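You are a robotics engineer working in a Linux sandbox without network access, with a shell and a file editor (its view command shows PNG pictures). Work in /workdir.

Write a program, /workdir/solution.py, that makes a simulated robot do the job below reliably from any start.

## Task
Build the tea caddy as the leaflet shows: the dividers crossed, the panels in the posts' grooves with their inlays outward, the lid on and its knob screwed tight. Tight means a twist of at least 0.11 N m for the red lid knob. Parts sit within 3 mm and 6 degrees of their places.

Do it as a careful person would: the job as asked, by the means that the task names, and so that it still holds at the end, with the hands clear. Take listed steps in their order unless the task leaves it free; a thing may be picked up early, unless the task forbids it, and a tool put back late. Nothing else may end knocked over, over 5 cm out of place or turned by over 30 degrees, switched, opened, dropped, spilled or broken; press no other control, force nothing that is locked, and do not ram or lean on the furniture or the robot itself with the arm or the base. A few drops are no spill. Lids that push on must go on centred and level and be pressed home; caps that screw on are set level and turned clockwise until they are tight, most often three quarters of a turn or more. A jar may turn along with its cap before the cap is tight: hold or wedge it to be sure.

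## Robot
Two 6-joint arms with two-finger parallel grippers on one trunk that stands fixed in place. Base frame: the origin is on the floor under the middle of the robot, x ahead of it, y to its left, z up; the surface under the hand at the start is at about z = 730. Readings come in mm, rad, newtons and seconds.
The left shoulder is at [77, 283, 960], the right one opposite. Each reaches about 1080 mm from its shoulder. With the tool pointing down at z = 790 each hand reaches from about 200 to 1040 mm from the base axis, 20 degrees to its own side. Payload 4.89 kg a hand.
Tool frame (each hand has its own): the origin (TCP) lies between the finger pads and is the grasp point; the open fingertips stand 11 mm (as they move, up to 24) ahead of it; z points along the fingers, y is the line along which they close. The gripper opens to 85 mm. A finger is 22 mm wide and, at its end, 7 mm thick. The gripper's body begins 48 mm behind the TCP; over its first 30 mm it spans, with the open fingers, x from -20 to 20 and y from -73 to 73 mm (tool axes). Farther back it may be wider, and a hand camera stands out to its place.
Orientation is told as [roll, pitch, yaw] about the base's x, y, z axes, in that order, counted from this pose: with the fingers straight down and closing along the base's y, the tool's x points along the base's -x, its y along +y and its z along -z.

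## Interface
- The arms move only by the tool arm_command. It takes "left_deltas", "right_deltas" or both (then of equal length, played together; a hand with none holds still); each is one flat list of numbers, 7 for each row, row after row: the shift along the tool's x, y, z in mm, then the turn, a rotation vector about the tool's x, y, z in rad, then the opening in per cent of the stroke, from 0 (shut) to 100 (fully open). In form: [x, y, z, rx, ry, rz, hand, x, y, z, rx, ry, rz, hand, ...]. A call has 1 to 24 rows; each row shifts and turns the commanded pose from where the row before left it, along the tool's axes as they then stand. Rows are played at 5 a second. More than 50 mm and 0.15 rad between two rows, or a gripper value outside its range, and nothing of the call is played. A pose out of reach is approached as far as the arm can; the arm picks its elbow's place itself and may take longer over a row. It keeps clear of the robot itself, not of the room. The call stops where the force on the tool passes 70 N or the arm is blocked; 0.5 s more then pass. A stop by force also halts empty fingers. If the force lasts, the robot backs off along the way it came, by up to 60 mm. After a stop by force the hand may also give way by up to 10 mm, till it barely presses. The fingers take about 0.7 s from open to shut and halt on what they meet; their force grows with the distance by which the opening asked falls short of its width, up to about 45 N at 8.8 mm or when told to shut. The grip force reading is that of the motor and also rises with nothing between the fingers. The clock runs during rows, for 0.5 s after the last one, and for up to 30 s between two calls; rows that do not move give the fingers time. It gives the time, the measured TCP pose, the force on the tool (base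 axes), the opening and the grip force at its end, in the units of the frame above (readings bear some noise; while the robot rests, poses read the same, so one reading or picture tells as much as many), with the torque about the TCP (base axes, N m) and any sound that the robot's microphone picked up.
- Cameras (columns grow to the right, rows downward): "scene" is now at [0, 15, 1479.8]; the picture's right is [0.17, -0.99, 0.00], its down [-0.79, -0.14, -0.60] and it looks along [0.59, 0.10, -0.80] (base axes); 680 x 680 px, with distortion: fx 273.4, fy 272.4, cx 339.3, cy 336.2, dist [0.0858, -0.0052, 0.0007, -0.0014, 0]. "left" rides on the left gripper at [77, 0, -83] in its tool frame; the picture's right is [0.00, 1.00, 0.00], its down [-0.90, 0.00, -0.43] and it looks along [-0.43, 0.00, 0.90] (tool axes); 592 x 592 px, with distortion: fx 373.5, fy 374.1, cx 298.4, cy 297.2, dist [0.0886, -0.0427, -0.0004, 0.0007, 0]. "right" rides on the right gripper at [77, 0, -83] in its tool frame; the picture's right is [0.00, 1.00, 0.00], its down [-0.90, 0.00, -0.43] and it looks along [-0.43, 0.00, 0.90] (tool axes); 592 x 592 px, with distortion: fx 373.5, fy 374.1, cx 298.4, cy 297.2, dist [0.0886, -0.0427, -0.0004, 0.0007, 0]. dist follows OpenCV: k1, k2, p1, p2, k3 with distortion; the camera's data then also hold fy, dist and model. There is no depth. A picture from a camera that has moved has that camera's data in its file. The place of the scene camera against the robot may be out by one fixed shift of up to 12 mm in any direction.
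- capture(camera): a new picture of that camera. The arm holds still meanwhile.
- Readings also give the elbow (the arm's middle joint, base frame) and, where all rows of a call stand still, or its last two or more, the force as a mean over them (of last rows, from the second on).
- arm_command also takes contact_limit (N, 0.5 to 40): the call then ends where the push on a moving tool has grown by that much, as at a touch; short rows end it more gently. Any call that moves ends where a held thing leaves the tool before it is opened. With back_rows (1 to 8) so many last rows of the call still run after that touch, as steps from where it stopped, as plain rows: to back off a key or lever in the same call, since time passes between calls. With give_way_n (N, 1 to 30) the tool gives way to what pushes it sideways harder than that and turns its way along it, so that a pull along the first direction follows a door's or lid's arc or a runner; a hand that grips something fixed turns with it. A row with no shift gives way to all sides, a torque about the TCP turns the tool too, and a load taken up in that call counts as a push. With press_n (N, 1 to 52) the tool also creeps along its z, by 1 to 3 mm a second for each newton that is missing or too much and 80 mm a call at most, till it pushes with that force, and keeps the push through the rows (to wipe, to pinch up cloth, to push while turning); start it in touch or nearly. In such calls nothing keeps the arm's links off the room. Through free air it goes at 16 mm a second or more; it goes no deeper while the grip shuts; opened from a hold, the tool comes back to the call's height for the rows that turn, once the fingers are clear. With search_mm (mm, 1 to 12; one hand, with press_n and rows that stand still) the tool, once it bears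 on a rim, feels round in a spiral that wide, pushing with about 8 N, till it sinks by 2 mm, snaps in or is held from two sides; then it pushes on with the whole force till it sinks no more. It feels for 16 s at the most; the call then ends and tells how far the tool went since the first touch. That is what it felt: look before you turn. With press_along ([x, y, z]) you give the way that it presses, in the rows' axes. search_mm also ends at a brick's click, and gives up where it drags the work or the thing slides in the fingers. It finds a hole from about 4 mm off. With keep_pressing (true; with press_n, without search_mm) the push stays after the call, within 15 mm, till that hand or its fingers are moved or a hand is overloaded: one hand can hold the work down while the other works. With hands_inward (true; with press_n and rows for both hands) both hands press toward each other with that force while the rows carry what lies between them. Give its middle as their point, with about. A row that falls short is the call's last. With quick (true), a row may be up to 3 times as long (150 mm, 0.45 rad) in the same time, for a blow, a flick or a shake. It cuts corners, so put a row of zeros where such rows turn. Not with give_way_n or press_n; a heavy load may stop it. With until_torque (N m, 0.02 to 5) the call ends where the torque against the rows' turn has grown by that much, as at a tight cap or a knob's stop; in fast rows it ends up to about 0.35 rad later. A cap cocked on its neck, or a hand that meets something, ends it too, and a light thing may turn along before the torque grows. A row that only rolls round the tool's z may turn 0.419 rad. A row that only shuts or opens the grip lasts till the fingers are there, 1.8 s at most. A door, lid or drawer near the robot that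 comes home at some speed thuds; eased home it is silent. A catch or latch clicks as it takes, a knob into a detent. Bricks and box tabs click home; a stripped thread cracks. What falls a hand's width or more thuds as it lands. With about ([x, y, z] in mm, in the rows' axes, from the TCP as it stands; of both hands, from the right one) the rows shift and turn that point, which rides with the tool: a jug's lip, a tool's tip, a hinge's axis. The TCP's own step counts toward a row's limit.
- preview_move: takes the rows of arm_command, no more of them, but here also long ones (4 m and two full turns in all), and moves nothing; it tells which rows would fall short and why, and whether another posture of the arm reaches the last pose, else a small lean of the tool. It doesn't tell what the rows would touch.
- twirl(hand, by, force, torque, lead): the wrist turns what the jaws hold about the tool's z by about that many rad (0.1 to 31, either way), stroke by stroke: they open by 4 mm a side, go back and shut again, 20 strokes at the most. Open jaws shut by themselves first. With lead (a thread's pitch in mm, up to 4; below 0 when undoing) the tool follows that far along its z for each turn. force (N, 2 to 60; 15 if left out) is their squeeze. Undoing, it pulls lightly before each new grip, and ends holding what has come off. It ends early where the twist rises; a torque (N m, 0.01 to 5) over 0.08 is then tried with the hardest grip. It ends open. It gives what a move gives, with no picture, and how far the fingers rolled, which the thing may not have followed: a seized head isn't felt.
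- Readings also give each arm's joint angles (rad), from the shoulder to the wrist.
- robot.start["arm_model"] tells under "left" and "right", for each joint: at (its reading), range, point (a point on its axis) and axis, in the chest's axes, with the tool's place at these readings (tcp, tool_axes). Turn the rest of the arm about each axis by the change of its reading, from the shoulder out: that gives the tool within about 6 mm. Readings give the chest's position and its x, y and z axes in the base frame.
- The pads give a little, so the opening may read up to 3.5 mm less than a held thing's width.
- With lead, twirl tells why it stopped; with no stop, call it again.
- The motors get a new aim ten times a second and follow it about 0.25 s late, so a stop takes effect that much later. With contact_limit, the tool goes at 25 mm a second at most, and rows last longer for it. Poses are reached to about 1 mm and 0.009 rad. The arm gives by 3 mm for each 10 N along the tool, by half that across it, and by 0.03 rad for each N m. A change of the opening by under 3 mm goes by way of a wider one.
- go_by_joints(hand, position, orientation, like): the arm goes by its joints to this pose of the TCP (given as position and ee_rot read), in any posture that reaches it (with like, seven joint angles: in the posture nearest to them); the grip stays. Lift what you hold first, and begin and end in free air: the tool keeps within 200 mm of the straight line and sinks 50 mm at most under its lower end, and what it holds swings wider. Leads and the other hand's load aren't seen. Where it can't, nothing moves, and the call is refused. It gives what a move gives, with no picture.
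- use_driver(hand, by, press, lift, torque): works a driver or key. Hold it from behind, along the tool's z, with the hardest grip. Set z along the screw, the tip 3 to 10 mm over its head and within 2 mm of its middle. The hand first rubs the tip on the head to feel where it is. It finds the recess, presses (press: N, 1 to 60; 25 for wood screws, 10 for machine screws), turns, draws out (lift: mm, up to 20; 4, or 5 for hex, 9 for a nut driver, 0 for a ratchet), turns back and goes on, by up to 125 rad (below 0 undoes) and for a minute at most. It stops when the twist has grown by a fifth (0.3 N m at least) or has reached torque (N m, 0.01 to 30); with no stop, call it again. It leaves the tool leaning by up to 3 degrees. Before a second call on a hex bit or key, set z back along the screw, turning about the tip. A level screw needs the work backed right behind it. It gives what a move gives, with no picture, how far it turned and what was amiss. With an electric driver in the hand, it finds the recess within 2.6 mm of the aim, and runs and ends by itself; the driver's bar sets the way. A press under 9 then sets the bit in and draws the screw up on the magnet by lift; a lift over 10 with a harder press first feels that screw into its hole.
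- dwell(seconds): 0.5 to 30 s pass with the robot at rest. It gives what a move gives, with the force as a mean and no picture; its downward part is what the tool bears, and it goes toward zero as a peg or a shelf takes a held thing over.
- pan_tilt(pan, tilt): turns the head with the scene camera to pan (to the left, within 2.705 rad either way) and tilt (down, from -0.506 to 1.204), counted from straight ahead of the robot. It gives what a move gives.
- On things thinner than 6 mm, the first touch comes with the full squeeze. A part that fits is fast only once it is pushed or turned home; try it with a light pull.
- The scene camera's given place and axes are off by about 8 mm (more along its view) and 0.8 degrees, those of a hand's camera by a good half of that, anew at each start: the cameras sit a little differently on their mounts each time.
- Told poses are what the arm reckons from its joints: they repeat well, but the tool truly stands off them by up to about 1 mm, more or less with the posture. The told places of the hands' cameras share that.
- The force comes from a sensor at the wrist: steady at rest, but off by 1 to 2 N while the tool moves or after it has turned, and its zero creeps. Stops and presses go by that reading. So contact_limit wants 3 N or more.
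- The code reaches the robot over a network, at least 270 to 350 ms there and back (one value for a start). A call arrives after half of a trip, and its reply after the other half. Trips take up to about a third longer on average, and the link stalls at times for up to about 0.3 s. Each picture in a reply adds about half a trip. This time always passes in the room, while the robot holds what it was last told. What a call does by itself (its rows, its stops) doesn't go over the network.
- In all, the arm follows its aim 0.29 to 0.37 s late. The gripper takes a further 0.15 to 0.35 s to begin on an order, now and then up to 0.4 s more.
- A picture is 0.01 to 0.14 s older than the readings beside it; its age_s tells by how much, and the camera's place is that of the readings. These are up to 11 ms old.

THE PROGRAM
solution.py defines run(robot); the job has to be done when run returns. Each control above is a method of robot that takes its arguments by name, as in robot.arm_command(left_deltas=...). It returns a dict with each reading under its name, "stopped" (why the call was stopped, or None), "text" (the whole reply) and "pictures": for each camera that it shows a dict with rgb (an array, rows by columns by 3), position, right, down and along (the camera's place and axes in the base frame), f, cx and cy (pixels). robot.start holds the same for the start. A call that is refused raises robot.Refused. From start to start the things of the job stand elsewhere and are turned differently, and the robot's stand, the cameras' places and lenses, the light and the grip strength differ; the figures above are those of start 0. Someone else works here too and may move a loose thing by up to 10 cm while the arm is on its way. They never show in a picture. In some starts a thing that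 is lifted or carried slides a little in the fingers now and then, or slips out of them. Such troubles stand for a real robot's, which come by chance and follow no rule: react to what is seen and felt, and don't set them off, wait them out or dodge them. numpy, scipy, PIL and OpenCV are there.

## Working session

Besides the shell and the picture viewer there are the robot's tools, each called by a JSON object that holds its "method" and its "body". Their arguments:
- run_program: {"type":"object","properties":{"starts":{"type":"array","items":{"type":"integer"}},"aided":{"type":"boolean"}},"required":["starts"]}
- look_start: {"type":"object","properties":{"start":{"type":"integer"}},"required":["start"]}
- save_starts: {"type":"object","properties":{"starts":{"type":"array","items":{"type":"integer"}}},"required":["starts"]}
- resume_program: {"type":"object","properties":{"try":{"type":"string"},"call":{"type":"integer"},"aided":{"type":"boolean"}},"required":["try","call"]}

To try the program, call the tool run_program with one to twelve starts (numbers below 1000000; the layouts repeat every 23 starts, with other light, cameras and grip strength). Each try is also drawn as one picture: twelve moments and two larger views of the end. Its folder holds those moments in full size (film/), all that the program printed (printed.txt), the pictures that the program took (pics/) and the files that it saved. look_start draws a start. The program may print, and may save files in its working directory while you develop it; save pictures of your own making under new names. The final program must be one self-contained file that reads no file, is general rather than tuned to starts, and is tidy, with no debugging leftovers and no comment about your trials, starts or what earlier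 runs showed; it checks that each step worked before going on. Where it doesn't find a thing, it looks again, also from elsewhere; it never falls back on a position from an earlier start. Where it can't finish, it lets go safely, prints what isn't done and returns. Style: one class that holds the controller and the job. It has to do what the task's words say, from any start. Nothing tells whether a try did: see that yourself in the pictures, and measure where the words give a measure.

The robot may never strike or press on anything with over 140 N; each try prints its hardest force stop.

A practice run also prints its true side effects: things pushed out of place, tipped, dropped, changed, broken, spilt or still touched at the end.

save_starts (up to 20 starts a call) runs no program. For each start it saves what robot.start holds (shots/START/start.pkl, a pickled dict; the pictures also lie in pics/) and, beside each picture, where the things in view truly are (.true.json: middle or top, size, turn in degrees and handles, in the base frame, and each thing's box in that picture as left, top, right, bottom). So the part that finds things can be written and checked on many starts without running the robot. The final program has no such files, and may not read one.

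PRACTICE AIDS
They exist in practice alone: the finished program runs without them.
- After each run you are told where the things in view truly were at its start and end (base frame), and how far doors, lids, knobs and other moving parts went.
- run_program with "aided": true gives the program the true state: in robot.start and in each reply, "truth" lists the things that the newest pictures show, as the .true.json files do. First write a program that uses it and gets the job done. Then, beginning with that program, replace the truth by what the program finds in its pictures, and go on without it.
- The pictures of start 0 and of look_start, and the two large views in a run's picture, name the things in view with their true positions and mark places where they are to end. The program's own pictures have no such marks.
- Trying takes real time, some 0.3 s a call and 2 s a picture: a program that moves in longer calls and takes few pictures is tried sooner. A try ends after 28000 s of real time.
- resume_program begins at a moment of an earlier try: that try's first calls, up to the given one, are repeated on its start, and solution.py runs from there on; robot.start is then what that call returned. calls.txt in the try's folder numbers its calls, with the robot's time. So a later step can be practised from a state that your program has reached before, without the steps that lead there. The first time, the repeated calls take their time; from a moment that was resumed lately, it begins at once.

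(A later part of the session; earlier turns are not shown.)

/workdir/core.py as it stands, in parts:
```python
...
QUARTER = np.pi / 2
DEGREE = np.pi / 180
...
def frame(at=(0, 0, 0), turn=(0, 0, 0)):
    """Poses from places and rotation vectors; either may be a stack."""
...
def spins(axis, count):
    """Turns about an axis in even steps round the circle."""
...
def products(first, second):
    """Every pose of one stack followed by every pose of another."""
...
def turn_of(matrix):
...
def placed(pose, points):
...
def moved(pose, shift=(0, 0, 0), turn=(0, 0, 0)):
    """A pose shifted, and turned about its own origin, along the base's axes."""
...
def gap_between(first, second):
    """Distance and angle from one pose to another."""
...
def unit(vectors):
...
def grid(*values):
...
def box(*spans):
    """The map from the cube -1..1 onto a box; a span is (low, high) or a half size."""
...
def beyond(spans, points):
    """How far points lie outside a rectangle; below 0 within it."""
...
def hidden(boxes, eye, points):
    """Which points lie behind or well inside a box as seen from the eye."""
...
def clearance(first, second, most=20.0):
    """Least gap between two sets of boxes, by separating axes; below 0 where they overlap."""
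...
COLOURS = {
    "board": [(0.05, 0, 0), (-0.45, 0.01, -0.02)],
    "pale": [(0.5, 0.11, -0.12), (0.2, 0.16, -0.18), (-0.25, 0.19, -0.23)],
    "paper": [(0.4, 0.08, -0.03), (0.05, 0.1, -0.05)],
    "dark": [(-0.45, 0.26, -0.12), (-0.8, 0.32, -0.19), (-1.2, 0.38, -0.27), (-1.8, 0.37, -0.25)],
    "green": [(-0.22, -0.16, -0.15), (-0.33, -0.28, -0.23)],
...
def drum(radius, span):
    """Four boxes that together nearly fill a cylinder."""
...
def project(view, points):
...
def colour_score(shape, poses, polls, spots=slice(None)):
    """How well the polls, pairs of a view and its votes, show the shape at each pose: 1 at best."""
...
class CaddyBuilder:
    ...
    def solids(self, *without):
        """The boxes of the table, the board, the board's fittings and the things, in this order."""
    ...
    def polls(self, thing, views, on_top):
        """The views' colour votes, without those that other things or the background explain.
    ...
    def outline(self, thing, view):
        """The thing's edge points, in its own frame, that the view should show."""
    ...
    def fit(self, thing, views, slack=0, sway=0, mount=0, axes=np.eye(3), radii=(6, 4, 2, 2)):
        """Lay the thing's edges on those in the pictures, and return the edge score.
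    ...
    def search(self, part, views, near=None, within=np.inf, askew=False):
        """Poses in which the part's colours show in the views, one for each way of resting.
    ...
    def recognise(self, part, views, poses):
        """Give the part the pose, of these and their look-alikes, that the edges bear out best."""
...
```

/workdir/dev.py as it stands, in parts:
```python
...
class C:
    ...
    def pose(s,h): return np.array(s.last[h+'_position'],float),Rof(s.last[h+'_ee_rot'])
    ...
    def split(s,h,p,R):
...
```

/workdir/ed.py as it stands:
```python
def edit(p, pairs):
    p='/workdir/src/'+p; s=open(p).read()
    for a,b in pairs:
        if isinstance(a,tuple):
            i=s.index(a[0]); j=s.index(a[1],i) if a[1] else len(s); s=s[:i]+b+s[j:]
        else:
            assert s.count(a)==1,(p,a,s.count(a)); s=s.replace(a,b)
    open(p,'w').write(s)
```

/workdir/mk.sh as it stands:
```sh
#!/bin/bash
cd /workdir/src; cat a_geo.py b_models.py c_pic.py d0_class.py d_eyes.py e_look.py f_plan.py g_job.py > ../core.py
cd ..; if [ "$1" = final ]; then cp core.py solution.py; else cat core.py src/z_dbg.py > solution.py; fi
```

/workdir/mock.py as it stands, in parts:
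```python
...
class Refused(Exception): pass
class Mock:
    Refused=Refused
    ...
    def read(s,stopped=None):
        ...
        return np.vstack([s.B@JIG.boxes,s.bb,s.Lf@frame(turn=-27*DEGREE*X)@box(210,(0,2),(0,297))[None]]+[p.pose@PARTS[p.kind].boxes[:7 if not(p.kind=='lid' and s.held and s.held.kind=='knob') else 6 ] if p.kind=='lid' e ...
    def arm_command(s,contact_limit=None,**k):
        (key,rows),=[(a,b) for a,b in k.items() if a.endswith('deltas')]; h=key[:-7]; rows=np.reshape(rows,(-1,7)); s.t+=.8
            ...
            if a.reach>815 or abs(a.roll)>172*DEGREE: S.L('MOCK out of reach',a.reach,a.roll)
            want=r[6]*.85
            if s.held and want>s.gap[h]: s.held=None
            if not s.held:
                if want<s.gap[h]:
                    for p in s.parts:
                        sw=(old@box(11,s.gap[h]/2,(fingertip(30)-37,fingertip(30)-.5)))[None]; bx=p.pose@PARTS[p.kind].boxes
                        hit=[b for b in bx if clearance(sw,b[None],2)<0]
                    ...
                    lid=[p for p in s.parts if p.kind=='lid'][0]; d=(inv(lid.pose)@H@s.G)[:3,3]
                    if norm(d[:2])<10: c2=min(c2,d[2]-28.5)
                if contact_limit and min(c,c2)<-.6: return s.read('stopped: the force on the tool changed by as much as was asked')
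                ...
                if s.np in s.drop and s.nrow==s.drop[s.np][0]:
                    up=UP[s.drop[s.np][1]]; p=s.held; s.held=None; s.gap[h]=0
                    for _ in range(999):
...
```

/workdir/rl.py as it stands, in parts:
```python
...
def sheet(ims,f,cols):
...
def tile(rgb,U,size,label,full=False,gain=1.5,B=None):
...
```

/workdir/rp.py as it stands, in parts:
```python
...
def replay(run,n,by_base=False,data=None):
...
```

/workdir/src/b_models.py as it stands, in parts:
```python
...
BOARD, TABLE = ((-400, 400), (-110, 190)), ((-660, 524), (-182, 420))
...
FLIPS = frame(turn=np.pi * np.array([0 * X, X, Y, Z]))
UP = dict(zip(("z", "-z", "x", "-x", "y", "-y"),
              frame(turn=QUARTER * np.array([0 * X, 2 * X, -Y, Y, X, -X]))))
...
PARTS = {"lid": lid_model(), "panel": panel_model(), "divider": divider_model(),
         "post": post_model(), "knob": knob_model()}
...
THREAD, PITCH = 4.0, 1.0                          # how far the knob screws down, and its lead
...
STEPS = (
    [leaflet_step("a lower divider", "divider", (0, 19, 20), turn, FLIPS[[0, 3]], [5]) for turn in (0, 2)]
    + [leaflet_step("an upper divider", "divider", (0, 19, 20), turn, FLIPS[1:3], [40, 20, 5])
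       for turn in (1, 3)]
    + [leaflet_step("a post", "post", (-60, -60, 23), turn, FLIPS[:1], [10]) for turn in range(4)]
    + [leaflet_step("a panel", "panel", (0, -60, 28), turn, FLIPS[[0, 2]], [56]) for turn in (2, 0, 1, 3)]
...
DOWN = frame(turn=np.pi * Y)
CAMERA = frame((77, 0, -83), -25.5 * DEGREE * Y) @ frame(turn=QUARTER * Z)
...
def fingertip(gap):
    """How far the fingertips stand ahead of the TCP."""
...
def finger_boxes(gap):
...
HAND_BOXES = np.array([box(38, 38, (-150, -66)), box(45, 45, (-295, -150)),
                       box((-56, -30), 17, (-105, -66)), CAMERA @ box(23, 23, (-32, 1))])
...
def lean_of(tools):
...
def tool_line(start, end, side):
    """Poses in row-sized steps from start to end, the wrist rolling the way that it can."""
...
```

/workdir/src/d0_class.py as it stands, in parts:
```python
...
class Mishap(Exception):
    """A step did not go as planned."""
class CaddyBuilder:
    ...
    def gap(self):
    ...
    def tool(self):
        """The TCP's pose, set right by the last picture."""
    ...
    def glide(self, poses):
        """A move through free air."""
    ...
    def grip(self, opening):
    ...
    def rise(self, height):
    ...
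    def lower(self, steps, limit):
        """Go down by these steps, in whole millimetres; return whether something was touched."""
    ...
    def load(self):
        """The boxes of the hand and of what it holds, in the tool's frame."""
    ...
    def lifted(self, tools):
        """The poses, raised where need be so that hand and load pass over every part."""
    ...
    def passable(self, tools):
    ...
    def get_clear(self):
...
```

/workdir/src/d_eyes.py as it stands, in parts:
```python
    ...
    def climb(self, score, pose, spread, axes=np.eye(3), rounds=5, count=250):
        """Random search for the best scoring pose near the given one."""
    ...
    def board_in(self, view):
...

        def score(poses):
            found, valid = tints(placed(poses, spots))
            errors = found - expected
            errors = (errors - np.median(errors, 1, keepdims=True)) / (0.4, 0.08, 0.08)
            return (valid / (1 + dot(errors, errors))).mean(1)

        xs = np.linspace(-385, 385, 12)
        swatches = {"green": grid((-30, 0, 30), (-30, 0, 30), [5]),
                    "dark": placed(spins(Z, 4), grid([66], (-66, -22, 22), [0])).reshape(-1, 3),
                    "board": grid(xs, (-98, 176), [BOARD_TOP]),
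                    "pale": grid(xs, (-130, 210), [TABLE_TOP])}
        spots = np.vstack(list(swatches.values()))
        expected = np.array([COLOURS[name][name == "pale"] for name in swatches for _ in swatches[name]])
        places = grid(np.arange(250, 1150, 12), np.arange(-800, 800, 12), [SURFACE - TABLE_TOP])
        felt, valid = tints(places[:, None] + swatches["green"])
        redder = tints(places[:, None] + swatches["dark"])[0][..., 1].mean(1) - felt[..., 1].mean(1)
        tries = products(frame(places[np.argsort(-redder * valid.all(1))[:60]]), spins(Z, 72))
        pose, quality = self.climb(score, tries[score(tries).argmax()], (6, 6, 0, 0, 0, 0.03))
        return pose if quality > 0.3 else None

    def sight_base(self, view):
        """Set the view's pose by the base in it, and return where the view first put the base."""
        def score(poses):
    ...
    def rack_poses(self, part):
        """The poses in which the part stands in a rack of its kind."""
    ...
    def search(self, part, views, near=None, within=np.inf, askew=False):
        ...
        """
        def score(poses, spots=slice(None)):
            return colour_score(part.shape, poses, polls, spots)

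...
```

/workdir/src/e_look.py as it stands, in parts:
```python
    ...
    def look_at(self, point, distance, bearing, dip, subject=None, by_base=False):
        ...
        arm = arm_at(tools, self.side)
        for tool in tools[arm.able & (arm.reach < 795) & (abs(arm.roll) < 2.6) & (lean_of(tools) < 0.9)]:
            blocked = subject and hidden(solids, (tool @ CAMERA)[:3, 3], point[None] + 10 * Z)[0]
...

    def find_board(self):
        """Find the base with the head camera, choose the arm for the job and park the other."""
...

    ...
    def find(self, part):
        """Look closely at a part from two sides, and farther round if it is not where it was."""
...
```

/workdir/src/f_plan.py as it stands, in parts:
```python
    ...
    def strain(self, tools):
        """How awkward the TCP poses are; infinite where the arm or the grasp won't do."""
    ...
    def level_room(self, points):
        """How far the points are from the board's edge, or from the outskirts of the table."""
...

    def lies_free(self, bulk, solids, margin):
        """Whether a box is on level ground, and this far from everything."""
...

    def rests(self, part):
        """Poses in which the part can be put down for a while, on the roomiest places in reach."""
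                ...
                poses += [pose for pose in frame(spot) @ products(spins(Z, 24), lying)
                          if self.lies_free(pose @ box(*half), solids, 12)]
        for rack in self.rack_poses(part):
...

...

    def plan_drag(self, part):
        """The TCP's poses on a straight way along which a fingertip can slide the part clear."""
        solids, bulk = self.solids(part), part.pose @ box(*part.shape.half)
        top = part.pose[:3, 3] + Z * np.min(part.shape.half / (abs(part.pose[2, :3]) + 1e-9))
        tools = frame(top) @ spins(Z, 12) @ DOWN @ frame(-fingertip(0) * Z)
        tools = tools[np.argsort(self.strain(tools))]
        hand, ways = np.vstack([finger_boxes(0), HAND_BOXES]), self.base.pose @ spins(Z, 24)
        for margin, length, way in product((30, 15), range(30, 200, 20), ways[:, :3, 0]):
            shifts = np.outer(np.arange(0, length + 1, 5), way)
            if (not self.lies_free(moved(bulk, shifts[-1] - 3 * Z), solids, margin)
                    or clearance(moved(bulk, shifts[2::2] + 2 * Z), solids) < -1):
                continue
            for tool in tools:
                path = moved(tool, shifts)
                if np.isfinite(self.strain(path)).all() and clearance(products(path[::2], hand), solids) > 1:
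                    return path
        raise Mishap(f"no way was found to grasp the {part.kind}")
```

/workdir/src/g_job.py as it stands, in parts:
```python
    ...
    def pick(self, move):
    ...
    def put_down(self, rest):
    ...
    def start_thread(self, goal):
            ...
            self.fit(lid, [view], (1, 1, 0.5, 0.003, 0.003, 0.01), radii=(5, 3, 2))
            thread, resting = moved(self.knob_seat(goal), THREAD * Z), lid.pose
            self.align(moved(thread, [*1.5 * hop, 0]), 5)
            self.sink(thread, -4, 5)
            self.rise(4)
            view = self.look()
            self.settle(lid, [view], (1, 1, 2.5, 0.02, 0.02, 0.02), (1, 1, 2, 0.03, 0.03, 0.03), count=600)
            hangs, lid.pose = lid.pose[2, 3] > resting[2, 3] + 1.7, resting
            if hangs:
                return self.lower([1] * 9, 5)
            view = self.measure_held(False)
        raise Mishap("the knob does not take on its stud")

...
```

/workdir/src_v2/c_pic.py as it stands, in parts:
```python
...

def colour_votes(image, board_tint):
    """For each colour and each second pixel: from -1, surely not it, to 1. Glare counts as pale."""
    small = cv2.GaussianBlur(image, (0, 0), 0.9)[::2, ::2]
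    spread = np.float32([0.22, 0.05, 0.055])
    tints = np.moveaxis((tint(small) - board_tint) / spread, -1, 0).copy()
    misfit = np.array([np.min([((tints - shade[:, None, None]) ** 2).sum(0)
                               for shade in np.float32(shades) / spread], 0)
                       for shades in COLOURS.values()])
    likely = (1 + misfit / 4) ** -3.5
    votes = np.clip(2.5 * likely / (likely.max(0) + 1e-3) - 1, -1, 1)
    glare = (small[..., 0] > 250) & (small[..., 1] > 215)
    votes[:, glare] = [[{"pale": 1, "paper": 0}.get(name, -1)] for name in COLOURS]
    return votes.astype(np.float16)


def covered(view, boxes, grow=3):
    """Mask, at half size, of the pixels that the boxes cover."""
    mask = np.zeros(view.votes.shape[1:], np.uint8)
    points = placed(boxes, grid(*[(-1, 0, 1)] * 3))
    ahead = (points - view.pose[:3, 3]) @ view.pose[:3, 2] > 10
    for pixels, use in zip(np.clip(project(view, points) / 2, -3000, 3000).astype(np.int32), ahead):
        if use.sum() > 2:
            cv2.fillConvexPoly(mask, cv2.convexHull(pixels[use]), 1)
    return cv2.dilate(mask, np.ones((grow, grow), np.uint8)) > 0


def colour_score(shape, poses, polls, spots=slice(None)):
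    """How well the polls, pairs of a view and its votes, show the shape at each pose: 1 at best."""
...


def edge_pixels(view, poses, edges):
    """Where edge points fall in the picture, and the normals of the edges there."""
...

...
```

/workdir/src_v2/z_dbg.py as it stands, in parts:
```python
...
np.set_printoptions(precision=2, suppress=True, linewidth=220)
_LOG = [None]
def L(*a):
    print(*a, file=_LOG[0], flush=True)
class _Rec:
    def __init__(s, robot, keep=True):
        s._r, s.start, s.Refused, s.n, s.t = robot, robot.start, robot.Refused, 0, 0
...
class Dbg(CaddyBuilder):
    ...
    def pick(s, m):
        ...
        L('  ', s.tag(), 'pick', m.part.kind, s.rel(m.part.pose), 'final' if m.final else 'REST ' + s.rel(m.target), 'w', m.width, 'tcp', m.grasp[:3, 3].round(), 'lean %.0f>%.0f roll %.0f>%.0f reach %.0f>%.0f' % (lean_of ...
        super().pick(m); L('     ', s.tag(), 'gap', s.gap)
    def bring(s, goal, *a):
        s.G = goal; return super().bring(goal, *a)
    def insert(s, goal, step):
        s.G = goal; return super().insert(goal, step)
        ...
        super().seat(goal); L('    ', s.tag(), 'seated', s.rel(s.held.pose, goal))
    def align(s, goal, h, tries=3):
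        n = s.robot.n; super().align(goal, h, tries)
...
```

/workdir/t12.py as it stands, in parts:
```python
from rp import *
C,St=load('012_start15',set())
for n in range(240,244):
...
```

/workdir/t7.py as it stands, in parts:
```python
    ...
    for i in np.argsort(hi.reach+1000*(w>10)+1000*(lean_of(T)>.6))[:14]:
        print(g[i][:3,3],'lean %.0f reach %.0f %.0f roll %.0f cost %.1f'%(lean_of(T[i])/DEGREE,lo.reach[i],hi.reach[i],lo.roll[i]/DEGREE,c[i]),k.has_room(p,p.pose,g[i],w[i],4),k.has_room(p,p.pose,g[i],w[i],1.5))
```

```bash
cd /workdir; python3 - <<'EOF'
from ed import edit
edit('g_job.py',[
('''            thread, resting = moved(self.knob_seat(goal), THREAD * Z), lid.pose
''','''            resting = lid.pose = frame([*lid.pose[:2, 3], lid.goal[2, 3]], turn_of(lid.pose) * Z)
            thread = moved(self.knob_seat(goal), THREAD * Z)
'''),
('''            self.rise(4)
            view = self.look()
            self.settle(lid, [view], (1, 1, 2.5, 0.02, 0.02, 0.02), (1, 1, 2, 0.03, 0.03, 0.03), count=600)
            hangs, lid.pose = lid.pose[2, 3] > resting[2, 3] + 1.7, resting
            if hangs:
                return self.lower([1] * 9, 5)
''','''            self.rise(5)
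            self.settle(lid, [self.look()], (1, 1, 3, 0.02, 0.02, 0.02), (1, 1, 2, 0.03, 0.03, 0.03), count=900)
            hangs, lid.pose = lid.pose[2, 3] > resting[2, 3] + 2.2, resting
            if hangs:
                return self.lower([1] * 10, 5)
''')])
edit('z_dbg.py',[
("    def align(s, goal, h, tries=3):","    def align(s, goal, h, tries=4):"),
("    def insert(s, goal, step):","""    def put_down(s, goal):
        s.G = goal; return super().put_down(goal)
    def drag(s, part):
        L('  ', s.tag(), 'DRAG', part.kind, s.rel(part.pose)); super().drag(part); L('  ', s.tag(), 'dragged to', s.rel(part.pose))
    def settle(s, part, views, *a, **k):
        b = part.pose; r = super().settle(part, views, *a, **k)
        if part is s.lid and s.held is s.knob: L('    ', s.tag(), 'lid test', s.rel(part.pose, b), s.tr(part)); s.snap(part, views)
        return r
    def plan(s, parts, goals):
        t = _time.process_time(); m = super().plan(parts, goals)
        if m is None or _time.process_time() - t > 3: L('  ', s.tag(), 'plan', m is not None, '%.0fs' % (_time.process_time() - t))
        return m
    def travel(s, goal):
        n = getattr(s, 'picks', 0)
        if s.held and n in DROPS and not hasattr(s.robot._r, 'world'):
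            f = DROPS.pop(n); s.get_clear(); end = s.lifted(goal); path = tool_line(s.tool, moved(s.tool, (end[:3, 3] - s.tool[:3, 3]) * f[0] + s.base.pose[:3, :3] @ (*f[1:], 0)), s.side)
            s.glide(path); L('  ', s.tag(), 'TEST DROP at', s.rel(s.held.pose)); h, s.held = s.held, None
            s.opening = h.width + 12; s.glide(tool_line(s.tool, moved(s.tool, unit((end[:3, 3] - s.tool[:3, 3]) * (1, 1, 0)) * 45), s.side)); s.grip(0); s.held = h
        super().travel(goal)
    def insert(s, goal, step):"""),
("        super().pick(m); L(","        s.picks = getattr(s, 'picks', 0) + 1; super().pick(m); L("),
("_LOG = [None]","""_LOG = [None]
import os as _os, json as _json
_DEV = _json.load(open('/workdir/dev.json')).get(_os.getcwd().split('start')[-1], {}) if _os.path.exists('/workdir/dev.json') else {}
DROPS = {int(k): v for k, v in _DEV.get('drops', {}).items()}
if 'steps' in _DEV: STEPS = [STEPS[i] for i in _DEV['steps']]; CaddyBuilder.square_lid = lambda s: None"""),
])
s=open('mock.py').read()
s=s.replace("c2=min(c2,d[2]-28.5)","""c2=min(c2,d[2]-30 if not hasattr(s,'eng') else (H@s.G)[2,3]-s.eng-30)
                    if norm(d[:2])<2 and d[2]<30.1 and not hasattr(s,'eng'): s.eng=lid.pose[2,3]
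                    if hasattr(s,'eng'): lid.pose[2,3]=max(s.eng,(H@s.G)[2,3]-30); c2=(H@s.G)[2,3]-s.eng-30""")
s=s.replace("-1.2*Z","-1.2*Z").replace("def arm_command(s,contact_limit=None,**k):","def arm_command(s,contact_limit=None,press_n=None,**k):")
s=s.replace("            want=r[6]*.85\n","""            want=r[6]*.85
            if press_n:
                p=min(s.parts,key=lambda p:norm((p.pose-old)[:2,3])); up=max(UP.values(),key=lambda u:u[2,:3]@p.pose[2,:3]); yaw=turn_of(p.pose@inv(up))*Z
                q=(p.pose+new-old)[:3,3]; l=placed(inv(s.B),q[None])[0]; q[2]=755+(-16 if beyond(BOARD,l)<0 else -25)+abs(up[2,:3])@PARTS[p.kind].half
                p.pose=frame(q,yaw)@up; s.H[h]=new; continue
""")
s=s.replace("                    up=UP[s.drop[s.np][1]];","""                    if s.drop[s.np][1] in PROPS: p=s.held; s.held=None; s.gap[h]=0; p.pose=s.B@PROPS[s.drop[s.np][1]]; return s.read()
                    up=UP[s.drop[s.np][1]];""")
s=s.replace("class Mock:","""PROPS=dict(chock=frame((106,36,-9.6),(0,.19,0))@frame(turn=QUARTER*Z)@UP['y'],top=frame((5,10,43.6),.4*Z)@UP['y'],rail=frame((-190,30,-7.5),(-.17,0,0))@UP['-y'],
 wall=frame((96,-62,-5),1.5*Z)@UP['x'],lean=frame((-10,98,-4),(-.45,0,0))@UP['y'],onbase=frame((-5,-55,7.6),.1*Z)@UP['y'])
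class Mock:""")
open('mock.py','w').write(s)
EOF
./mk.sh; (OMP_NUM_THREADS=1 python3 mock.py 21,4:5:chock > /tmp/o1.txt 2>&1 &  OMP_NUM_THREADS=1 python3 mock.py 7,13:5:rail > /tmp/o2.txt 2>&1; wait); cat /tmp/o1.txt /tmp/o2.txt; grep -hE "MISHAP|DRAG|dragged|plan|MOCK|lid test|Error|line " /tmp/mock21.txt /tmp/mock7.txt | cut -c1-170 | head -40
```

```text
/workdir/mock.py:98: RuntimeWarning: Mean of empty slice.
  pr=np.unique(np.c_[PARTS['knob'].curved[:,2].round(),norm(PARTS['knob'].curved[:,:2],axis=1).round(1)],axis=0); bx=[b for z in range(-15,15,2) for b in drum(pr[abs(pr[:,0]-z-1)<.6,1].mean()*1.03,(z,z+2))]
numpy/_core/_methods.py:144: RuntimeWarning: invalid value encountered in scalar divide
  ret = ret.dtype.type(ret / rcount)
an upper divider: the divider slipped out of the fingers
an upper divider: no divider was in sight
an upper divider: no divider was in sight
an upper divider: no divider was in sight
an upper divider: no divider was in sight
an upper divider: no way was found to grasp the divider
Stopped: gave up on an upper divider
Not done: an upper divider, a post, a post, a post, a post, a panel, a panel, a panel, a panel, the lid, the knob
21,4:5:chock sim 280 s, 195 calls, cpu 83, picks 4, minc 99.0 3
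/workdir/mock.py:98: RuntimeWarning: Mean of empty slice.
  pr=np.unique(np.c_[PARTS['knob'].curved[:,2].round(),norm(PARTS['knob'].curved[:,:2],axis=1).round(1)],axis=0); bx=[b for z in range(-15,15,2) for b in drum(pr[abs(pr[:,0]-z-1)<.6,1].mean()*1.03,(z,z+2))]
numpy/_core/_methods.py:144: RuntimeWarning: invalid value encountered in scalar divide
  ret = ret.dtype.type(ret / rcount)
a panel: the panel slipped out of the fingers
a panel: the panel does not reach its seat
a panel: no panel was in sight
The caddy is built.
7,13:5:rail sim 971 s, 538 calls, cpu 99, picks 25, minc -4.4 14
   #92 t141 cpu25 MISHAP Mishap('the divider slipped out of the fingers')
   #136 t201 cpu47 MISHAP Mishap('no divider was in sight')
   #154 t223 cpu58 MISHAP Mishap('no divider was in sight')
   #172 t245 cpu68 MISHAP Mishap('no divider was in sight')
   #190 t267 cpu81 MISHAP Mishap('no divider was in sight')
   #190 t267 cpu81 plan False 0s
   #194 t275 cpu83 plan False 0s
   #194 t275 cpu83 DRAG divider [105.34  36.09 -10.3 ] [ 62.11 -62.26 -74.86]
   #194 t275 cpu83 MISHAP Mishap('no way was found to grasp the divider')
   #258 t419 cpu55 MISHAP Mishap('the panel slipped out of the fingers')
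   #314 t513 cpu69 MISHAP Mishap('the panel does not reach its seat')
MOCK collision hand 3.0 held -4.4
   #400 t641 cpu79 MISHAP Mishap('no panel was in sight')
     #511 t833 cpu96 lid test [-0.02 -0.02  4.28] [0.08 0.14 0.02] 
```

```bash
cd /workdir; python3 - <<'EOF'
s=open('mock.py').read()
i=s.index("                pr=np.unique("); j=s.index("\n",i)
s=s[:i]+"                bx=[b for z in range(-15,15) for b in drum(np.interp(z+.5,[-15,-12.3,-9,-6,-1,9,13,14.8,15],[11,11,8.5,8.5,15,15,12,6,0])*1.03,(z,z+1))]"+s[j:]
open('mock.py','w').write(s)
EOF
cat > t15.py <<'EOF'
from rp import *
from core import *
import time
D=load('012_start15',{244,246})
b,v1=replay('012_start15',244,False,D); b,v2=replay('012_start15',246,False,D)
p=[p for p in b.parts if p.kind=='divider' and not p.step][0]
print([t for t in b.truth if 'divider' in t['name']][-1])
views=[v1,v2]; near=placed(b.base.pose,np.array([[160,38,0]]))[0]; ims=[]
for seed in range(4):
    b.random=np.random.default_rng(seed); t=time.time()
    P=b.search(p,views,near,120); Q=b.search(p,views,near,120,True); t1=time.time()
    pl=b.polls(p,views,True)
    for q in P+Q: print('  ',q[:3,3],q[2,:3],colour_score(p.shape,q[None],pl))
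    b.recognise(p,views,P+Q); print(p.seen,p.pose[:3,3],p.pose[2,:3],b.fit(p,views),sum(len(b.outline(p,v)) for v in views),clearance(p.pose@p.shape.boxes,b.solids(p)),t1-t,time.time()-t1)
    ims.append(tile(v2.image,project(v2,placed(p.pose,b.outline(p,v2)[:,:3])),300,'',gain=1))
for c in ('orange','pale'): ims.append(cv2.cvtColor(((v2.votes[list(COLOURS).index(c)].astype(float)[::-1,::-1]+1)*127).astype(np.uint8),cv2.COLOR_GRAY2RGB))
sheet(ims,'m1.png',3)
EOF
OMP_NUM_THREADS=1 python3 t15.py; awk '/MISHAP/{c++} c>=1' /tmp/mock21.txt | grep -E "recog" | head -8 | cut -c1-150
```

```text
{'name': 'slotted divider', 'centre': [654.0, 129.0, 745.0], 'size': [111.0, 5.0, 40.0], 'yaw': 133.0, 'tilt': 101, 'foot_top_z': [739.0, 752.0]}
   [660.03 101.48 759.14] [0. 0. 1.] [0.52]
   [657.56 108.85 775.8 ] [-0.52  0.41  0.75] [0.71]
False [660.99 106.2  785.52] [-0.61 -0.35 -0.71] 13.303175 186 -2.7389370785470675 0.38114404678344727 0.36801862716674805
   [664.58 101.19 759.14] [0. 0. 1.] [0.54]
   [675.15 156.85 757.96] [0.22 0.97 0.1 ] [0.65]
False [678.34 154.26 754.28] [ 0.22 -0.97 -0.08] 39.379036 345 -6.912403231912748 0.3460218906402588 0.48100781440734863
   [660.79  98.62 759.14] [0. 0. 1.] [0.59]
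   [664.94 100.06 776.3 ] [-0.64  0.29  0.71] [0.71]
False [665.07  97.26 768.85] [-0.61 -0.13 -0.78] 6.344208 133 -20.217719756007398 0.34995079040527344 0.31256556510925293
   [659.49  97.52 759.14] [0. 0. 1.] [0.57]
   [661.31  99.67 778.85] [-0.69  0.15  0.71] [0.71]
False [665.    99.14 774.42] [-0.57 -0.23 -0.79] 10.831972 165 -12.845069720707698 0.37016797065734863 0.30007362365722656
     #96 t148 cpu26 recognise divider 1 [-297.58  142.84    4.66] [178.35  -7.19   6.19] up [ 0.07  0.02 -1.  ] seen False 
     #100 t156 cpu27 recognise divider 1 [-305.72  137.37    0.74] [-179.88    2.02   -1.18] up [ 0.01 -0.   -1.  ] seen False 
     #118 t180 cpu30 recognise lid 1 [194.49  13.6    0.58] [   0.03    0.12 -111.99] up [-0. -0.  1.] seen True 
     #118 t180 cpu30 recognise panel 2 [-185.04   71.04   11.69] [-0.27  0.1   0.05] up [-0. -0.  1.] seen True 
     #118 t180 cpu31 recognise panel 1 [-185.12    3.12   11.68] [-0.04 -0.07 -0.11] up [ 0. -0.  1.] seen True 
     #118 t180 cpu31 recognise panel 2 [-184.96  -64.88   11.66] [-0.15  0.   -0.  ] up [-0. -0.  1.] seen True 
     #118 t180 cpu32 recognise panel 2 [-185.01  139.04   11.71] [-0.17  0.05  0.05] up [-0. -0.  1.] seen True 
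     #118 t180 cpu33 recognise divider 1 [105.8   36.27  -9.96] [-76.76  77.19 -64.09] up [-0.   -0.98 -0.18] seen False 
```

View /workdir/m1.png

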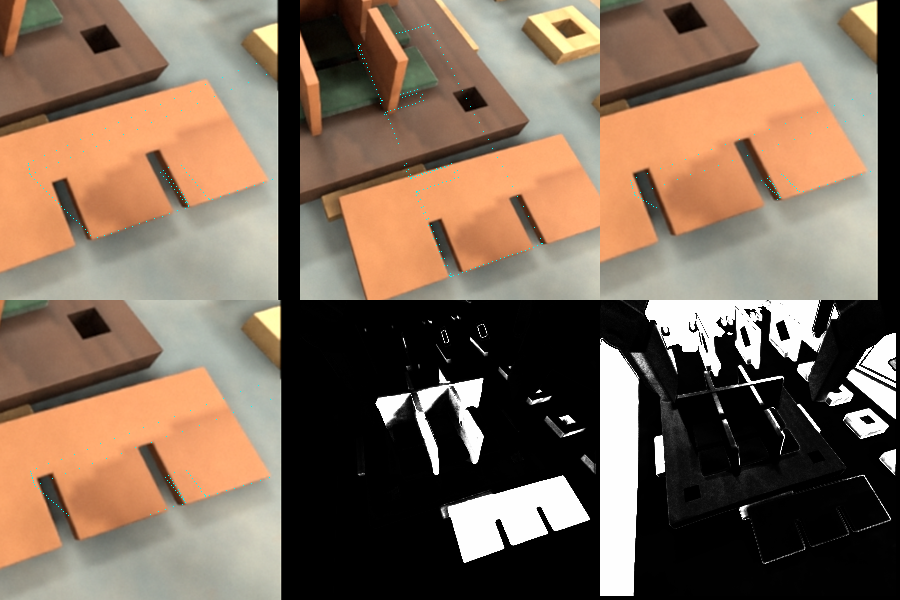

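```bash
cd /workdir; python3 - <<'EOF'
from ed import edit
edit('c_pic.py',[(('def colour_score(','def edge_pixels('),'''def cast_votes(shape, poses, view, votes, spots=slice(None)):
    """The votes for the shape's spots at each pose."""
    pixels = project(view, placed(poses, shape.spots[spots]))
    cells = np.clip(pixels / 2 + 0.5, 0, np.array(votes.shape[:0:-1]) - 1).astype(int)
    return votes[shape.colours[spots], cells[..., 1], cells[..., 0]] * np.float32(in_picture(view, pixels))


def colour_score(shape, poses, polls, spots=slice(None)):
    """How well the polls, pairs of a view and its votes, show the shape at each pose: 1 at best."""
    cast = np.array([cast_votes(shape, poses, *poll, spots) for poll in polls])
    return cast.sum((0, 2)) / (abs(cast).sum((0, 2)) + 0.4 * cast.shape[2])


def coverage(shape, poses, polls):
    """How much of the pictures the shape's colours explain at each pose."""
    total = 0
    for view, votes in polls:
        sight = ((view.pose[:3, 3] - poses[:, None, :3, 3]) @ poses[:, :3, :3])[:, 0]
        size = abs(sight) @ (1 / shape.half) / norm(sight, axis=1) ** 3
        total = total + size * cast_votes(shape, poses, view, votes).mean(1)
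    return total


''')])
edit('d_eyes.py',[(('        def score(poses, spots=slice(None)):\n            return colour_score(part.shape','    def settle('),'''        def score(poses):
            return (coverage if askew else colour_score)(shape, poses, polls)

        shape, polls, ground, found = part.shape, self.polls(part, views, askew), self.ground(6), []
        if near is not None:
            ground = ground[norm(ground[:, :2] - near[:2], axis=1) < within]
        if askew:
            ground = np.vstack([ground + height * Z for height in range(4, 80, 10)])
        spread = (4, 4, 5, 0.3, 0.3, 0.15) if askew else (3, 3, 0, 0, 0, 0.12)
        for rest in shape.rests if len(ground) else ():
            places = frame(ground + Z * (abs(UP[rest][2, :3]) @ shape.half))
            order = np.argsort(-colour_score(shape, places @ UP[rest], polls, slice(1)))
            tries = products(places[order[:900 if askew else 300]], spins(Z, 24) @ UP[rest])
            tries = np.vstack([tries, self.rack_poses(part)])
            pose, _ = self.climb(score, tries[score(tries).argmax()], spread, count=1500 if askew else 250)
            found.append((pose, colour_score(shape, pose[None], polls)[0]))
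        found.sort(key=lambda pair: -pair[1])
        return [pose for pose, quality in found if quality > 0.4
                and (askew or quality > found[0][1] - 0.2 and gap_between(pose, found[0][0])[0] < 40)]

''')])
EOF
./mk.sh; OMP_NUM_THREADS=1 python3 t15.py | tail -n +2
cat > t16.py <<'EOF'
from t7 import *
from rl import tile,sheet
n=int(sys.argv[1]); ims=[]
for spec in sys.argv[2:]:
    kind,prop=spec.split(':')
    m,k=setup(n); m.mount=np.eye(4)
    L=[(p,q) for p,q in zip([p for p in k.parts if p.kind=='divider'],[q for q in m.parts if q.kind=='divider'])]
    for (p,q),st in zip(L[:3],STEPS): p.pose=q.pose=p.goal=m.B@st.poses[0]; p.step=st
    p=[p for p in k.parts if p.kind==kind][-1]; q=[p for p in m.parts if p.kind==kind][-1]
    q.pose=m.B@PROPS[prop]; p.pose=moved(q.pose,(30,-20,10)); p.pose[:3,:3]=np.eye(3); k.astray=p; t=time.time()
    k.look_round=lambda: print('LOOK ROUND')
    vs=[]; o=k.side_views; k.side_views=lambda *a: (vs.append(o(*a)),vs[-1])[1]
    k.find(p); print(spec,'sure',p.sure,'err',(p.pose-q.pose)[:3,3],'ang %.1f'%(min(gap_between(p.pose@a,q.pose)[1] for a in FLIPS)/DEGREE),'views',2*len(vs),'%.1fs'%(time.time()-t),'true clearance %.1f'%clearance(q.pose@p.shape.boxes,k.solids(p)))
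    v=vs[-1][0]; ims.append(tile(v.image,project(v,placed(p.pose,k.outline(p,v)[:,:3])),300,spec,gain=1.2))
    p.pose=q.pose; t=time.time(); st=[s for s in STEPS if s.kind==kind][-1]; mv=k.plan([p],m.B@st.poses)
    if mv: print('   grasp w',mv.width,'lean %.0f'%(lean_of(p.pose@mv.reach)/DEGREE),'to',(inv(m.B)@mv.target)[:3,3],mv.target[2,:3],'%.1fs'%(time.time()-t))
    else:
        try: path=k.plan_drag(p); print('   drag',(inv(m.B)@path[[0,-1]])[:,:3,3].ravel(),'%.1fs'%(time.time()-t))
        except Exception as e: print('   ',e,'%.1fs'%(time.time()-t))
sheet(ims,'m2.png',4)
EOF
OMP_NUM_THREADS=1 python3 t16.py 4 divider:chock panel:top panel:rail post:wall panel:lean divider:onbase divider:top divider:lean
```

```text
   [660.03 101.48 759.14] [0. 0. 1.] [0.52]
False [661.8   98.08 761.13] [-0.05 -0.02 -1.  ] -15.857508 251 -0.836889821004803 0.41903090476989746 0.16859960556030273
   [664.58 101.19 759.14] [0. 0. 1.] [0.54]
False [662.45  96.53 760.44] [-0.06 -0.03 -1.  ] -9.035397 237 -1.8415729232269218 0.3722865581512451 0.17084336280822754
   [660.79  98.62 759.14] [0. 0. 1.] [0.59]
False [662.93  96.6  758.24] [-0.04 -0.02 -1.  ] -11.193051 215 -3.183182974119701 0.37590551376342773 0.16887664794921875
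   [659.49  97.52 759.14] [0. 0. 1.] [0.57]
False [658.64  93.82 760.17] [-0.05  0.03 -1.  ] -8.357633 224 -1.9215236288810598 0.38079357147216797 0.16703295707702637
divider:chock sure True err [-0.2   0.03  0.12] ang 0.3 views 2 2.8s true clearance -0.2
   grasp w 40.0 lean 46 to [-325.   139.    39.5] [-1.  0.  0.] 0.4s
panel:top sure True err [-0.05 -0.02  0.18] ang 0.8 views 2 1.5s true clearance 0.1
   grasp w 56.0 lean 45 to [-185.   139.    38.5] [1. 0. 0.] 0.3s
LOOK ROUND
panel:rail sure False err [ 30. -20.  10.] ang 90.1 views 4 2.6s true clearance -4.7
    no way was found to grasp the panel 0.4s
post:wall sure True err [-0.08  0.05 -0.05] ang 0.2 views 2 5.8s true clearance -0.0
   grasp w 66.0 lean 30 to [160. -62.  -5.] [1. 0. 0.] 0.3s
LOOK ROUND
panel:lean sure False err [ 30. -20.  10.] ang 77.0 views 4 3.2s true clearance -3.3
    no way was found to grasp the panel 0.3sTraceback (most recent call last):
  File "/workdir/t16.py", line 13, in <module>
    k.find(p); print(spec,'sure',p.sure,'err',(p.pose-q.pose)[:3,3],'ang %.1f'%(min(gap_between(p.pose@a,q.pose)[1] for a in FLIPS)/DEGREE),'views',2*len(vs),'%.1fs'%(time.time()-t),'true clearance %.1f'%clearance(q.pose@p.shape.boxes,k.solids(p)))
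    ~~~~~~^^^
  File "/workdir/solution.py", line 1040, in find
    known, views = part.pose, self.side_views(part, distance)
                              ~~~~~~~~~~~~~~~^^^^^^^^^^^^^^^^
  File "/workdir/t16.py", line 12, in <lambda>
    vs=[]; o=k.side_views; k.side_views=lambda *a: (vs.append(o(*a)),vs[-1])[1]
                                                              ~^^^^
  File "/workdir/solution.py", line 1034, in side_views
    return [self.look_at(place, distance, self.bearing(place) + turn * DEGREE, 52 * DEGREE, part)
            ~~~~~~~~~~~~^^^^^^^^^^^^^^^^^^^^^^^^^^^^^^^^^^^^^^^^^^^^^^^^^^^^^^^^^^^^^^^^^^^^^^^^^
  File "/workdir/solution.py", line 967, in look_at
    raise Mishap("no viewpoint is in reach")
solution.Mishap: no viewpoint is in reach
```

```bash
cd /workdir; python3 - <<'EOF'
from ed import edit
edit('e_look.py',[(('        for tool in tools[arm.able','    def find_board'),'''        tools = tools[arm.able & (arm.reach < 795) & (abs(arm.roll) < 2.6) & (lean_of(tools) < 0.9)]
        for fussy, tool in product((bool(subject), False), tools):
            blocked = fussy and hidden(solids, (tool @ CAMERA)[:3, 3], point[None] + 10 * Z)[0]
            if not blocked and self.passable([tool]):
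                self.travel(tool)
                return self.look(by_base)
        raise Mishap("no viewpoint is in reach")

''')])
s=open('t16.py').read()
s=s.replace("q.pose=m.B@PROPS[prop];","q.pose=m.B@PROPS[prop]\n    while clearance(q.pose@p.shape.boxes,k.solids(p))<-.2: q.pose=moved(q.pose,.3*Z)\n   ")
open('t16.py','w').write(s)
s=open('t15.py').read()
s=s.replace("for seed in range(4):","""T=frame((654,129,745),133*DEGREE*Z)@frame(turn=101*DEGREE*X); pl=b.polls(p,views,True); print(colour_score(p.shape,T[None],pl),coverage(p.shape,T[None],pl)*1e6,[cast_votes(p.shape,T[None],*q).round(1) for q in pl])
oc=b.climb
def cl(score,pose,*a,**k):
    r=oc(score,pose,*a,**k)
    if k.get('count')==1500: print('climb',pose[:3,3],r[0][:3,3],r[0][2,:3],r[1]*1e6,colour_score(p.shape,r[0][None],pl))
    return r
b.climb=cl
for seed in range(2):""")
open('t15.py','w').write(s)
EOF
./mk.sh; OMP_NUM_THREADS=1 python3 t15.py | tail -n +2
```

```text
[0.29] [8.28] [array([[-1. ,  1. ,  1. , -1. ,  1. , -0.9, -0. , -1. , -1. , -0.9, -0.8, -0. , -1. , -1. , -1. , -0.8, -0.3, -0.8, -0.4, -0. ,  1. ,  0.9, -0.2,  1. , -0. ]], dtype=float32), array([[ 1.,  1.,  1.,  1.,  1.,  1., -1.,  1.,  1.,  1.,  1.,  1.,  1.,  1.,  1.,  1.,  1.,  1.,  1.,  0.,  1.,  1.,  1.,  1.,  0.]], dtype=float32)]
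climb [583.63 112.25 823.14] [580.65 115.57 834.69] [ 0.15 -0.82  0.56] 23.10044435889157 [0.36]
climb [587.87 116.49 805.64] [589.98 118.04 823.96] [ 0.24  0.93 -0.3 ] 18.134716989260472 [0.25]
   [660.03 101.48 759.14] [0. 0. 1.] [0.52]
False [661.8   98.08 761.13] [-0.05 -0.02 -1.  ] -15.857508 251 -0.836889821004803 0.3915393352508545 0.15532875061035156
climb [583.63 112.25 823.14] [578.56 119.71 839.04] [ 0.24 -0.8   0.56] 26.921694799684154 [0.36]
climb [587.87 116.49 805.64] [587.66 122.09 828.93] [ 0.26  0.91 -0.31] 21.314171643319085 [0.3]
   [664.58 101.19 759.14] [0. 0. 1.] [0.54]
False [662.45  96.53 760.44] [-0.06 -0.03 -1.  ] -9.035397 237 -1.8415729232269218 0.34587740898132324 0.15730738639831543
```

```bash
cd /workdir; sed -i 's|size = abs(sight) @ (1 / shape.half) / norm(sight, axis=1) \*\* 3|size = abs(unit(sight)) @ (1 / shape.half)|' src/c_pic.py; ./mk.sh; cat >> t15.py <<'EOF'
for v in views:
    px=project(v,placed(T,p.shape.spots))[::4]; c=sample(v.image,px[None])[0]; print(c.tolist(),(tint(c)-b.board_tint).mean(0))
print(b.board_tint)
sheet([v1.image[::-1,::-1],cv2.resize(cv2.cvtColor(((v1.votes[list(COLOURS).index('orange')].astype(float)[::-1,::-1]+1)*127).astype(np.uint8),cv2.COLOR_GRAY2RGB),(592,592))],'m1.png',2)
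EOF
OMP_NUM_THREADS=1 python3 t15.py | tail -n +3
```

```text
climb [659.99  95.25 763.14] [662.39 100.34 765.97] [ 0.29 -0.7   0.66] 234754.38391479896 [0.58]
climb [651.52 129.19 745.64] [655.83 129.31 744.31] [-0.04  0.99  0.12] 345031.1976793195 [0.43]
   [660.03 101.48 759.14] [0. 0. 1.] [0.52]
   [662.39 100.34 765.97] [ 0.29 -0.7   0.66] [0.58]
   [655.83 129.31 744.31] [-0.04  0.99  0.12] [0.43]
True [654.18 129.19 745.85] [ 0.01 -0.98 -0.19] 191.44272 434 -0.08298079083737342 0.4083688259124756 0.8096005916595459
climb [659.99  95.25 763.14] [660.66 103.24 771.94] [ 0.42 -0.67  0.62] 245643.20522261073 [0.58]
climb [651.52 129.19 745.64] [658.57 127.06 731.58] [0.08 0.99 0.06] 342009.19178909966 [0.49]
   [664.58 101.19 759.14] [0. 0. 1.] [0.54]
   [660.66 103.24 771.94] [ 0.42 -0.67  0.62] [0.58]
   [658.57 127.06 731.58] [0.08 0.99 0.06] [0.49]
False [658.42 131.77 732.43] [-0.05  0.95  0.32] 17.241316 74 -10.010348585450979 0.3721487522125244 0.46813535690307617
[[254, 208, 150], [55, 31, 19], [255, 214, 157], [254, 211, 156], [251, 192, 143], [180, 120, 81], [136, 102, 67]] [-0.47  0.29 -0.28]
[[250, 165, 109], [250, 163, 108], [255, 176, 119], [251, 168, 114], [246, 161, 104], [249, 165, 107], [239, 158, 103]] [-0.26  0.4  -0.34]
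[ 5.39  0.   -0.07]
```

View /workdir/m1.png

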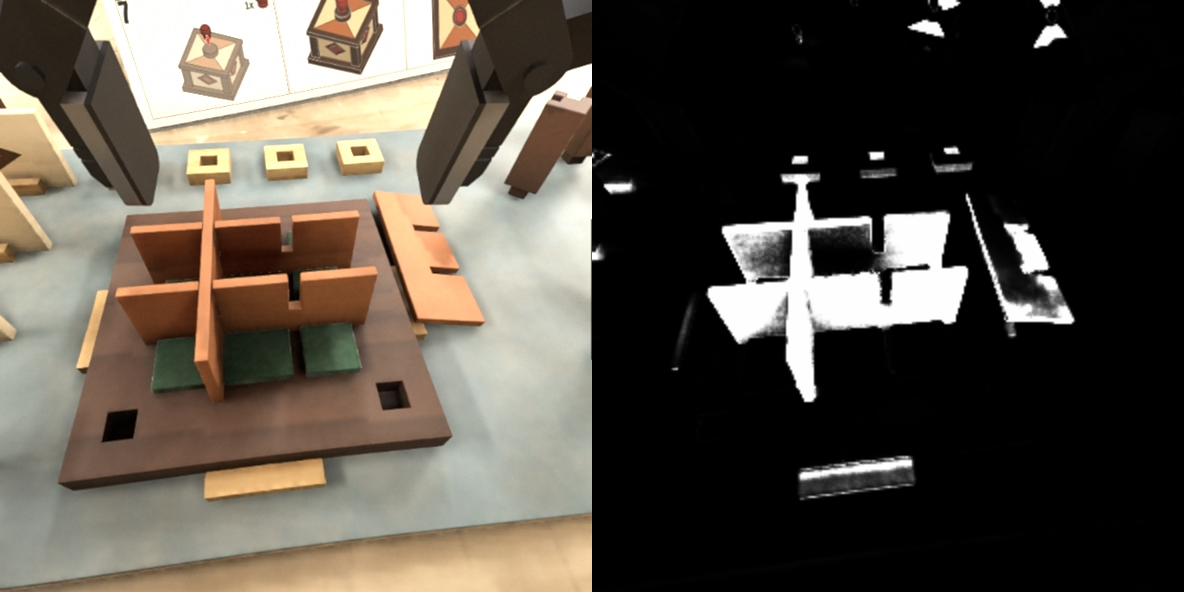

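```bash
cd /workdir; python3 - <<'EOF'
from ed import edit
edit('c_pic.py',[(('def colour_votes(','def covered('),'''def colour_votes(image, board_tint):
    """For each colour and each second pixel: from -1, surely not it, to 1.

    A pixel whose red is clipped may be redder than it shows, and glare counts as pale.
    """
    def misfit(shade):
        errors = tints - shade[:, None, None]
        errors[1, clipped] = np.maximum(errors[1, clipped], 0)
        return (errors ** 2).sum(0)

    small = cv2.GaussianBlur(image, (0, 0), 0.9)[::2, ::2]
    spread, clipped = np.float32([0.22, 0.05, 0.055]), small[..., 0] > 246
    tints = np.moveaxis((tint(small) - board_tint) / spread, -1, 0).copy()
    misfits = [np.min([misfit(shade) for shade in np.float32(shades) / spread], 0)
               for shades in COLOURS.values()]
    likely = (1 + np.array(misfits) / 4) ** -3.5
    votes = np.clip(2.5 * likely / (likely.max(0) + 1e-3) - 1, -1, 1)
    glare = clipped & (small[..., 1] > 222)
    votes[:, glare] = [[{"pale": 1, "paper": 0}.get(name, -1)] for name in COLOURS]
    return votes.astype(np.float16)


''')])
EOF
./mk.sh; sed -i 's/for seed in range(2)/for seed in range(5)/; s/^b.climb=cl/pass/' t15.py; OMP_NUM_THREADS=1 python3 t15.py | grep -E "^(True|False)";  OMP_NUM_THREADS=1 python3 t16.py 4 panel:rail panel:lean divider:onbase divider:top divider:lean post:onbase knob:onbase lid:top
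```

```text
True [654.17 129.21 745.88] [-0.01  0.98 -0.19] 191.15302 433 -0.01970604921800323 0.4113950729370117 1.1746480464935303
True [654.17 129.21 745.88] [-0.01  0.98 -0.19] 191.61873 434 -0.024385727756943254 0.39345812797546387 1.0622153282165527
True [654.17 129.21 745.88] [-0.01  0.98 -0.19] 191.594 434 -0.027808956925696293 0.3870382308959961 1.0706572532653809
True [654.17 129.21 745.88] [-0.01  0.98 -0.19] 191.42566 433 -0.04068903488748887 0.37656116485595703 1.0936453342437744
True [654.17 129.21 745.88] [-0.01  0.98 -0.19] 191.69815 434 -0.0223615061528033 0.4181032180786133 1.27461838722229
panel:rail sure True err [-0.08 -0.07  0.17] ang 0.5 views 2 1.6s true clearance 0.1
   grasp w 56.0 lean 46 to [-185.   139.    38.5] [1. 0. 0.] 0.4s
LOOK ROUND
panel:lean sure False err [ 30. -20.  10.] ang 77.0 views 4 3.3s true clearance -0.0
    no way was found to grasp the panel 0.3s
divider:onbase sure True err [-0.11 -0.01  0.2 ] ang 0.7 views 2 2.0s true clearance -0.1
   grasp w 40.0 lean 45 to [-325.   139.    39.5] [-1.  0.  0.] 0.2s
LOOK ROUND
divider:top sure False err [ 30. -20.  10.] ang 108.2 views 4 3.2s true clearance 1.1
   grasp w 40.0 lean 45 to [-325.   139.    39.5] [-1.  0.  0.] 0.4s
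divider:lean sure True err [-0.06 -0.01  0.2 ] ang 0.6 views 2 2.0s true clearance 1.0
    no way was found to grasp the divider 0.3s
LOOK ROUND
post:onbase sure False err [ 30. -20.  10.] ang 100.6 views 4 7.6s true clearance -0.2
   grasp w 22.0 lean 45 to [160. -62.  17.] [0. 0. 1.] 0.2s
knob:onbase sure True err [ 0.04 -0.4   0.01] ang 24.5 views 2 1.2s true clearance -0.2
   grasp w 30.0 lean 47 to [160. -62.  -1.] [0. 0. 1.] 0.2s
LOOK ROUND
lid:top sure False err [ 30. -20.  10.] ang 108.2 views 4 1.6s true clearance -0.0
   drag [  5.    10.   213.25  96.92 101.92 213.25] 0.2s
```

```bash
cd /workdir; python3 - <<'EOF'
from ed import edit
edit('f_plan.py',[(('    def plan_drag(',None),'''    def plan_drag(self, part):
        """The TCP's poses on a straight way along which a fingertip can slide the part clear."""
        solids, bulk = self.solids(part), part.pose @ box(*part.shape.half)
        top = part.pose[:3, 3] + Z * np.min(part.shape.half / (abs(part.pose[2, :3]) + 1e-9))
        tools = frame(top) @ spins(Z, 12) @ DOWN @ frame(-fingertip(0) * Z)
        hand, options = np.vstack([finger_boxes(0), HAND_BOXES]), []
        for way in (self.base.pose @ spins(Z, 24))[:, :3, 0]:
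            for length in range(10, 220, 10):
                if clearance(moved(bulk, length * way + 2 * Z)[None], solids) < -1:
                    break
                worth = self.room_round(moved(bulk, length * way - 3 * Z), solids, 35) - length / 20
                options.append((worth, np.outer(np.arange(0, length + 1, 5), way)))
        options = sorted((option for option in options if len(option[1]) > 5), key=lambda option: -option[0])
        for (_, shifts), tool in product(options[:60], tools[np.argsort(self.strain(tools))]):
            path = moved(tool, shifts)
            if np.isfinite(self.strain(path)).all() and clearance(products(path[::2], hand), solids) > 1:
                return path
        raise Mishap(f"no way was found to grasp the {part.kind}")
'''),
(('    def lies_free(','    def rests('),'''    def room_round(self, bulk, solids, most):
        """How far a box is from other things and from steps in the ground."""
        level = self.level_room(placed(bulk, grid(*[np.linspace(-1, 1, 9)] * 3))).min()
        return min(level + 2, clearance(bulk[None], solids[2:], most))

'''),
('if self.lies_free(pose @ box(*half), solids, 12)]','if self.room_round(pose @ box(*half), solids, 13) > 12]')])
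s=open('t16.py').read()
s=s.replace("    k.find(p); print(","    if len(sys.argv)==3:\n        o2=k.search\n        def se(*a,**kw):\n            r=o2(*a,**kw); print('search',kw,[(P[:3,3]-q.pose[:3,3],P[2,:3]) for P in r]); pl=k.polls(p,a[1],True); print(colour_score(p.shape,q.pose[None],pl)); sheet([v.image[::-2,::-2] for v in a[1]]+[cv2.cvtColor(((w[p.shape.colours[0]].astype(float)[::-1,::-1]+1)*127).astype(np.uint8),cv2.COLOR_GRAY2RGB) for v,w in pl],'m1.png',4); return r\n        k.search=se\n    k.find(p); print(")
open('t16.py','w').write(s)
EOF
./mk.sh; OMP_NUM_THREADS=1 python3 t16.py 4 panel:lean
```

```text
search {} [(array([ -5.66,   8.49, -11.8 ]), array([0., 1., 0.])), (array([-3.38,  2.38, 12.7 ]), array([0., 0., 1.]))]
[0.82]
search {'askew': True} [(array([  3.78,  -0.47, -10.67]), array([ 0.03,  0.98, -0.2 ])), (array([-5.11,  7.79, -3.14]), array([0.18, 0.85, 0.5 ]))]
[0.82]
search {} [(array([-17.67,  11.7 ,   4.2 ]), array([0., 1., 0.])), (array([-21.69,   1.43,  12.7 ]), array([0., 0., 1.]))]
[0.82]
search {'askew': True} [(array([-15.87,  19.41,   5.05]), array([-0.01,  1.  , -0.04])), (array([-3.73,  2.65,  1.44]), array([-0.23,  0.59,  0.78]))]
[0.82]
LOOK ROUND
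panel:lean sure False err [ 30. -20.  10.] ang 77.0 views 4 3.6s true clearance -0.0
   drag [-10.    98.    26.44 -40.    98.    26.44] 0.2s
```

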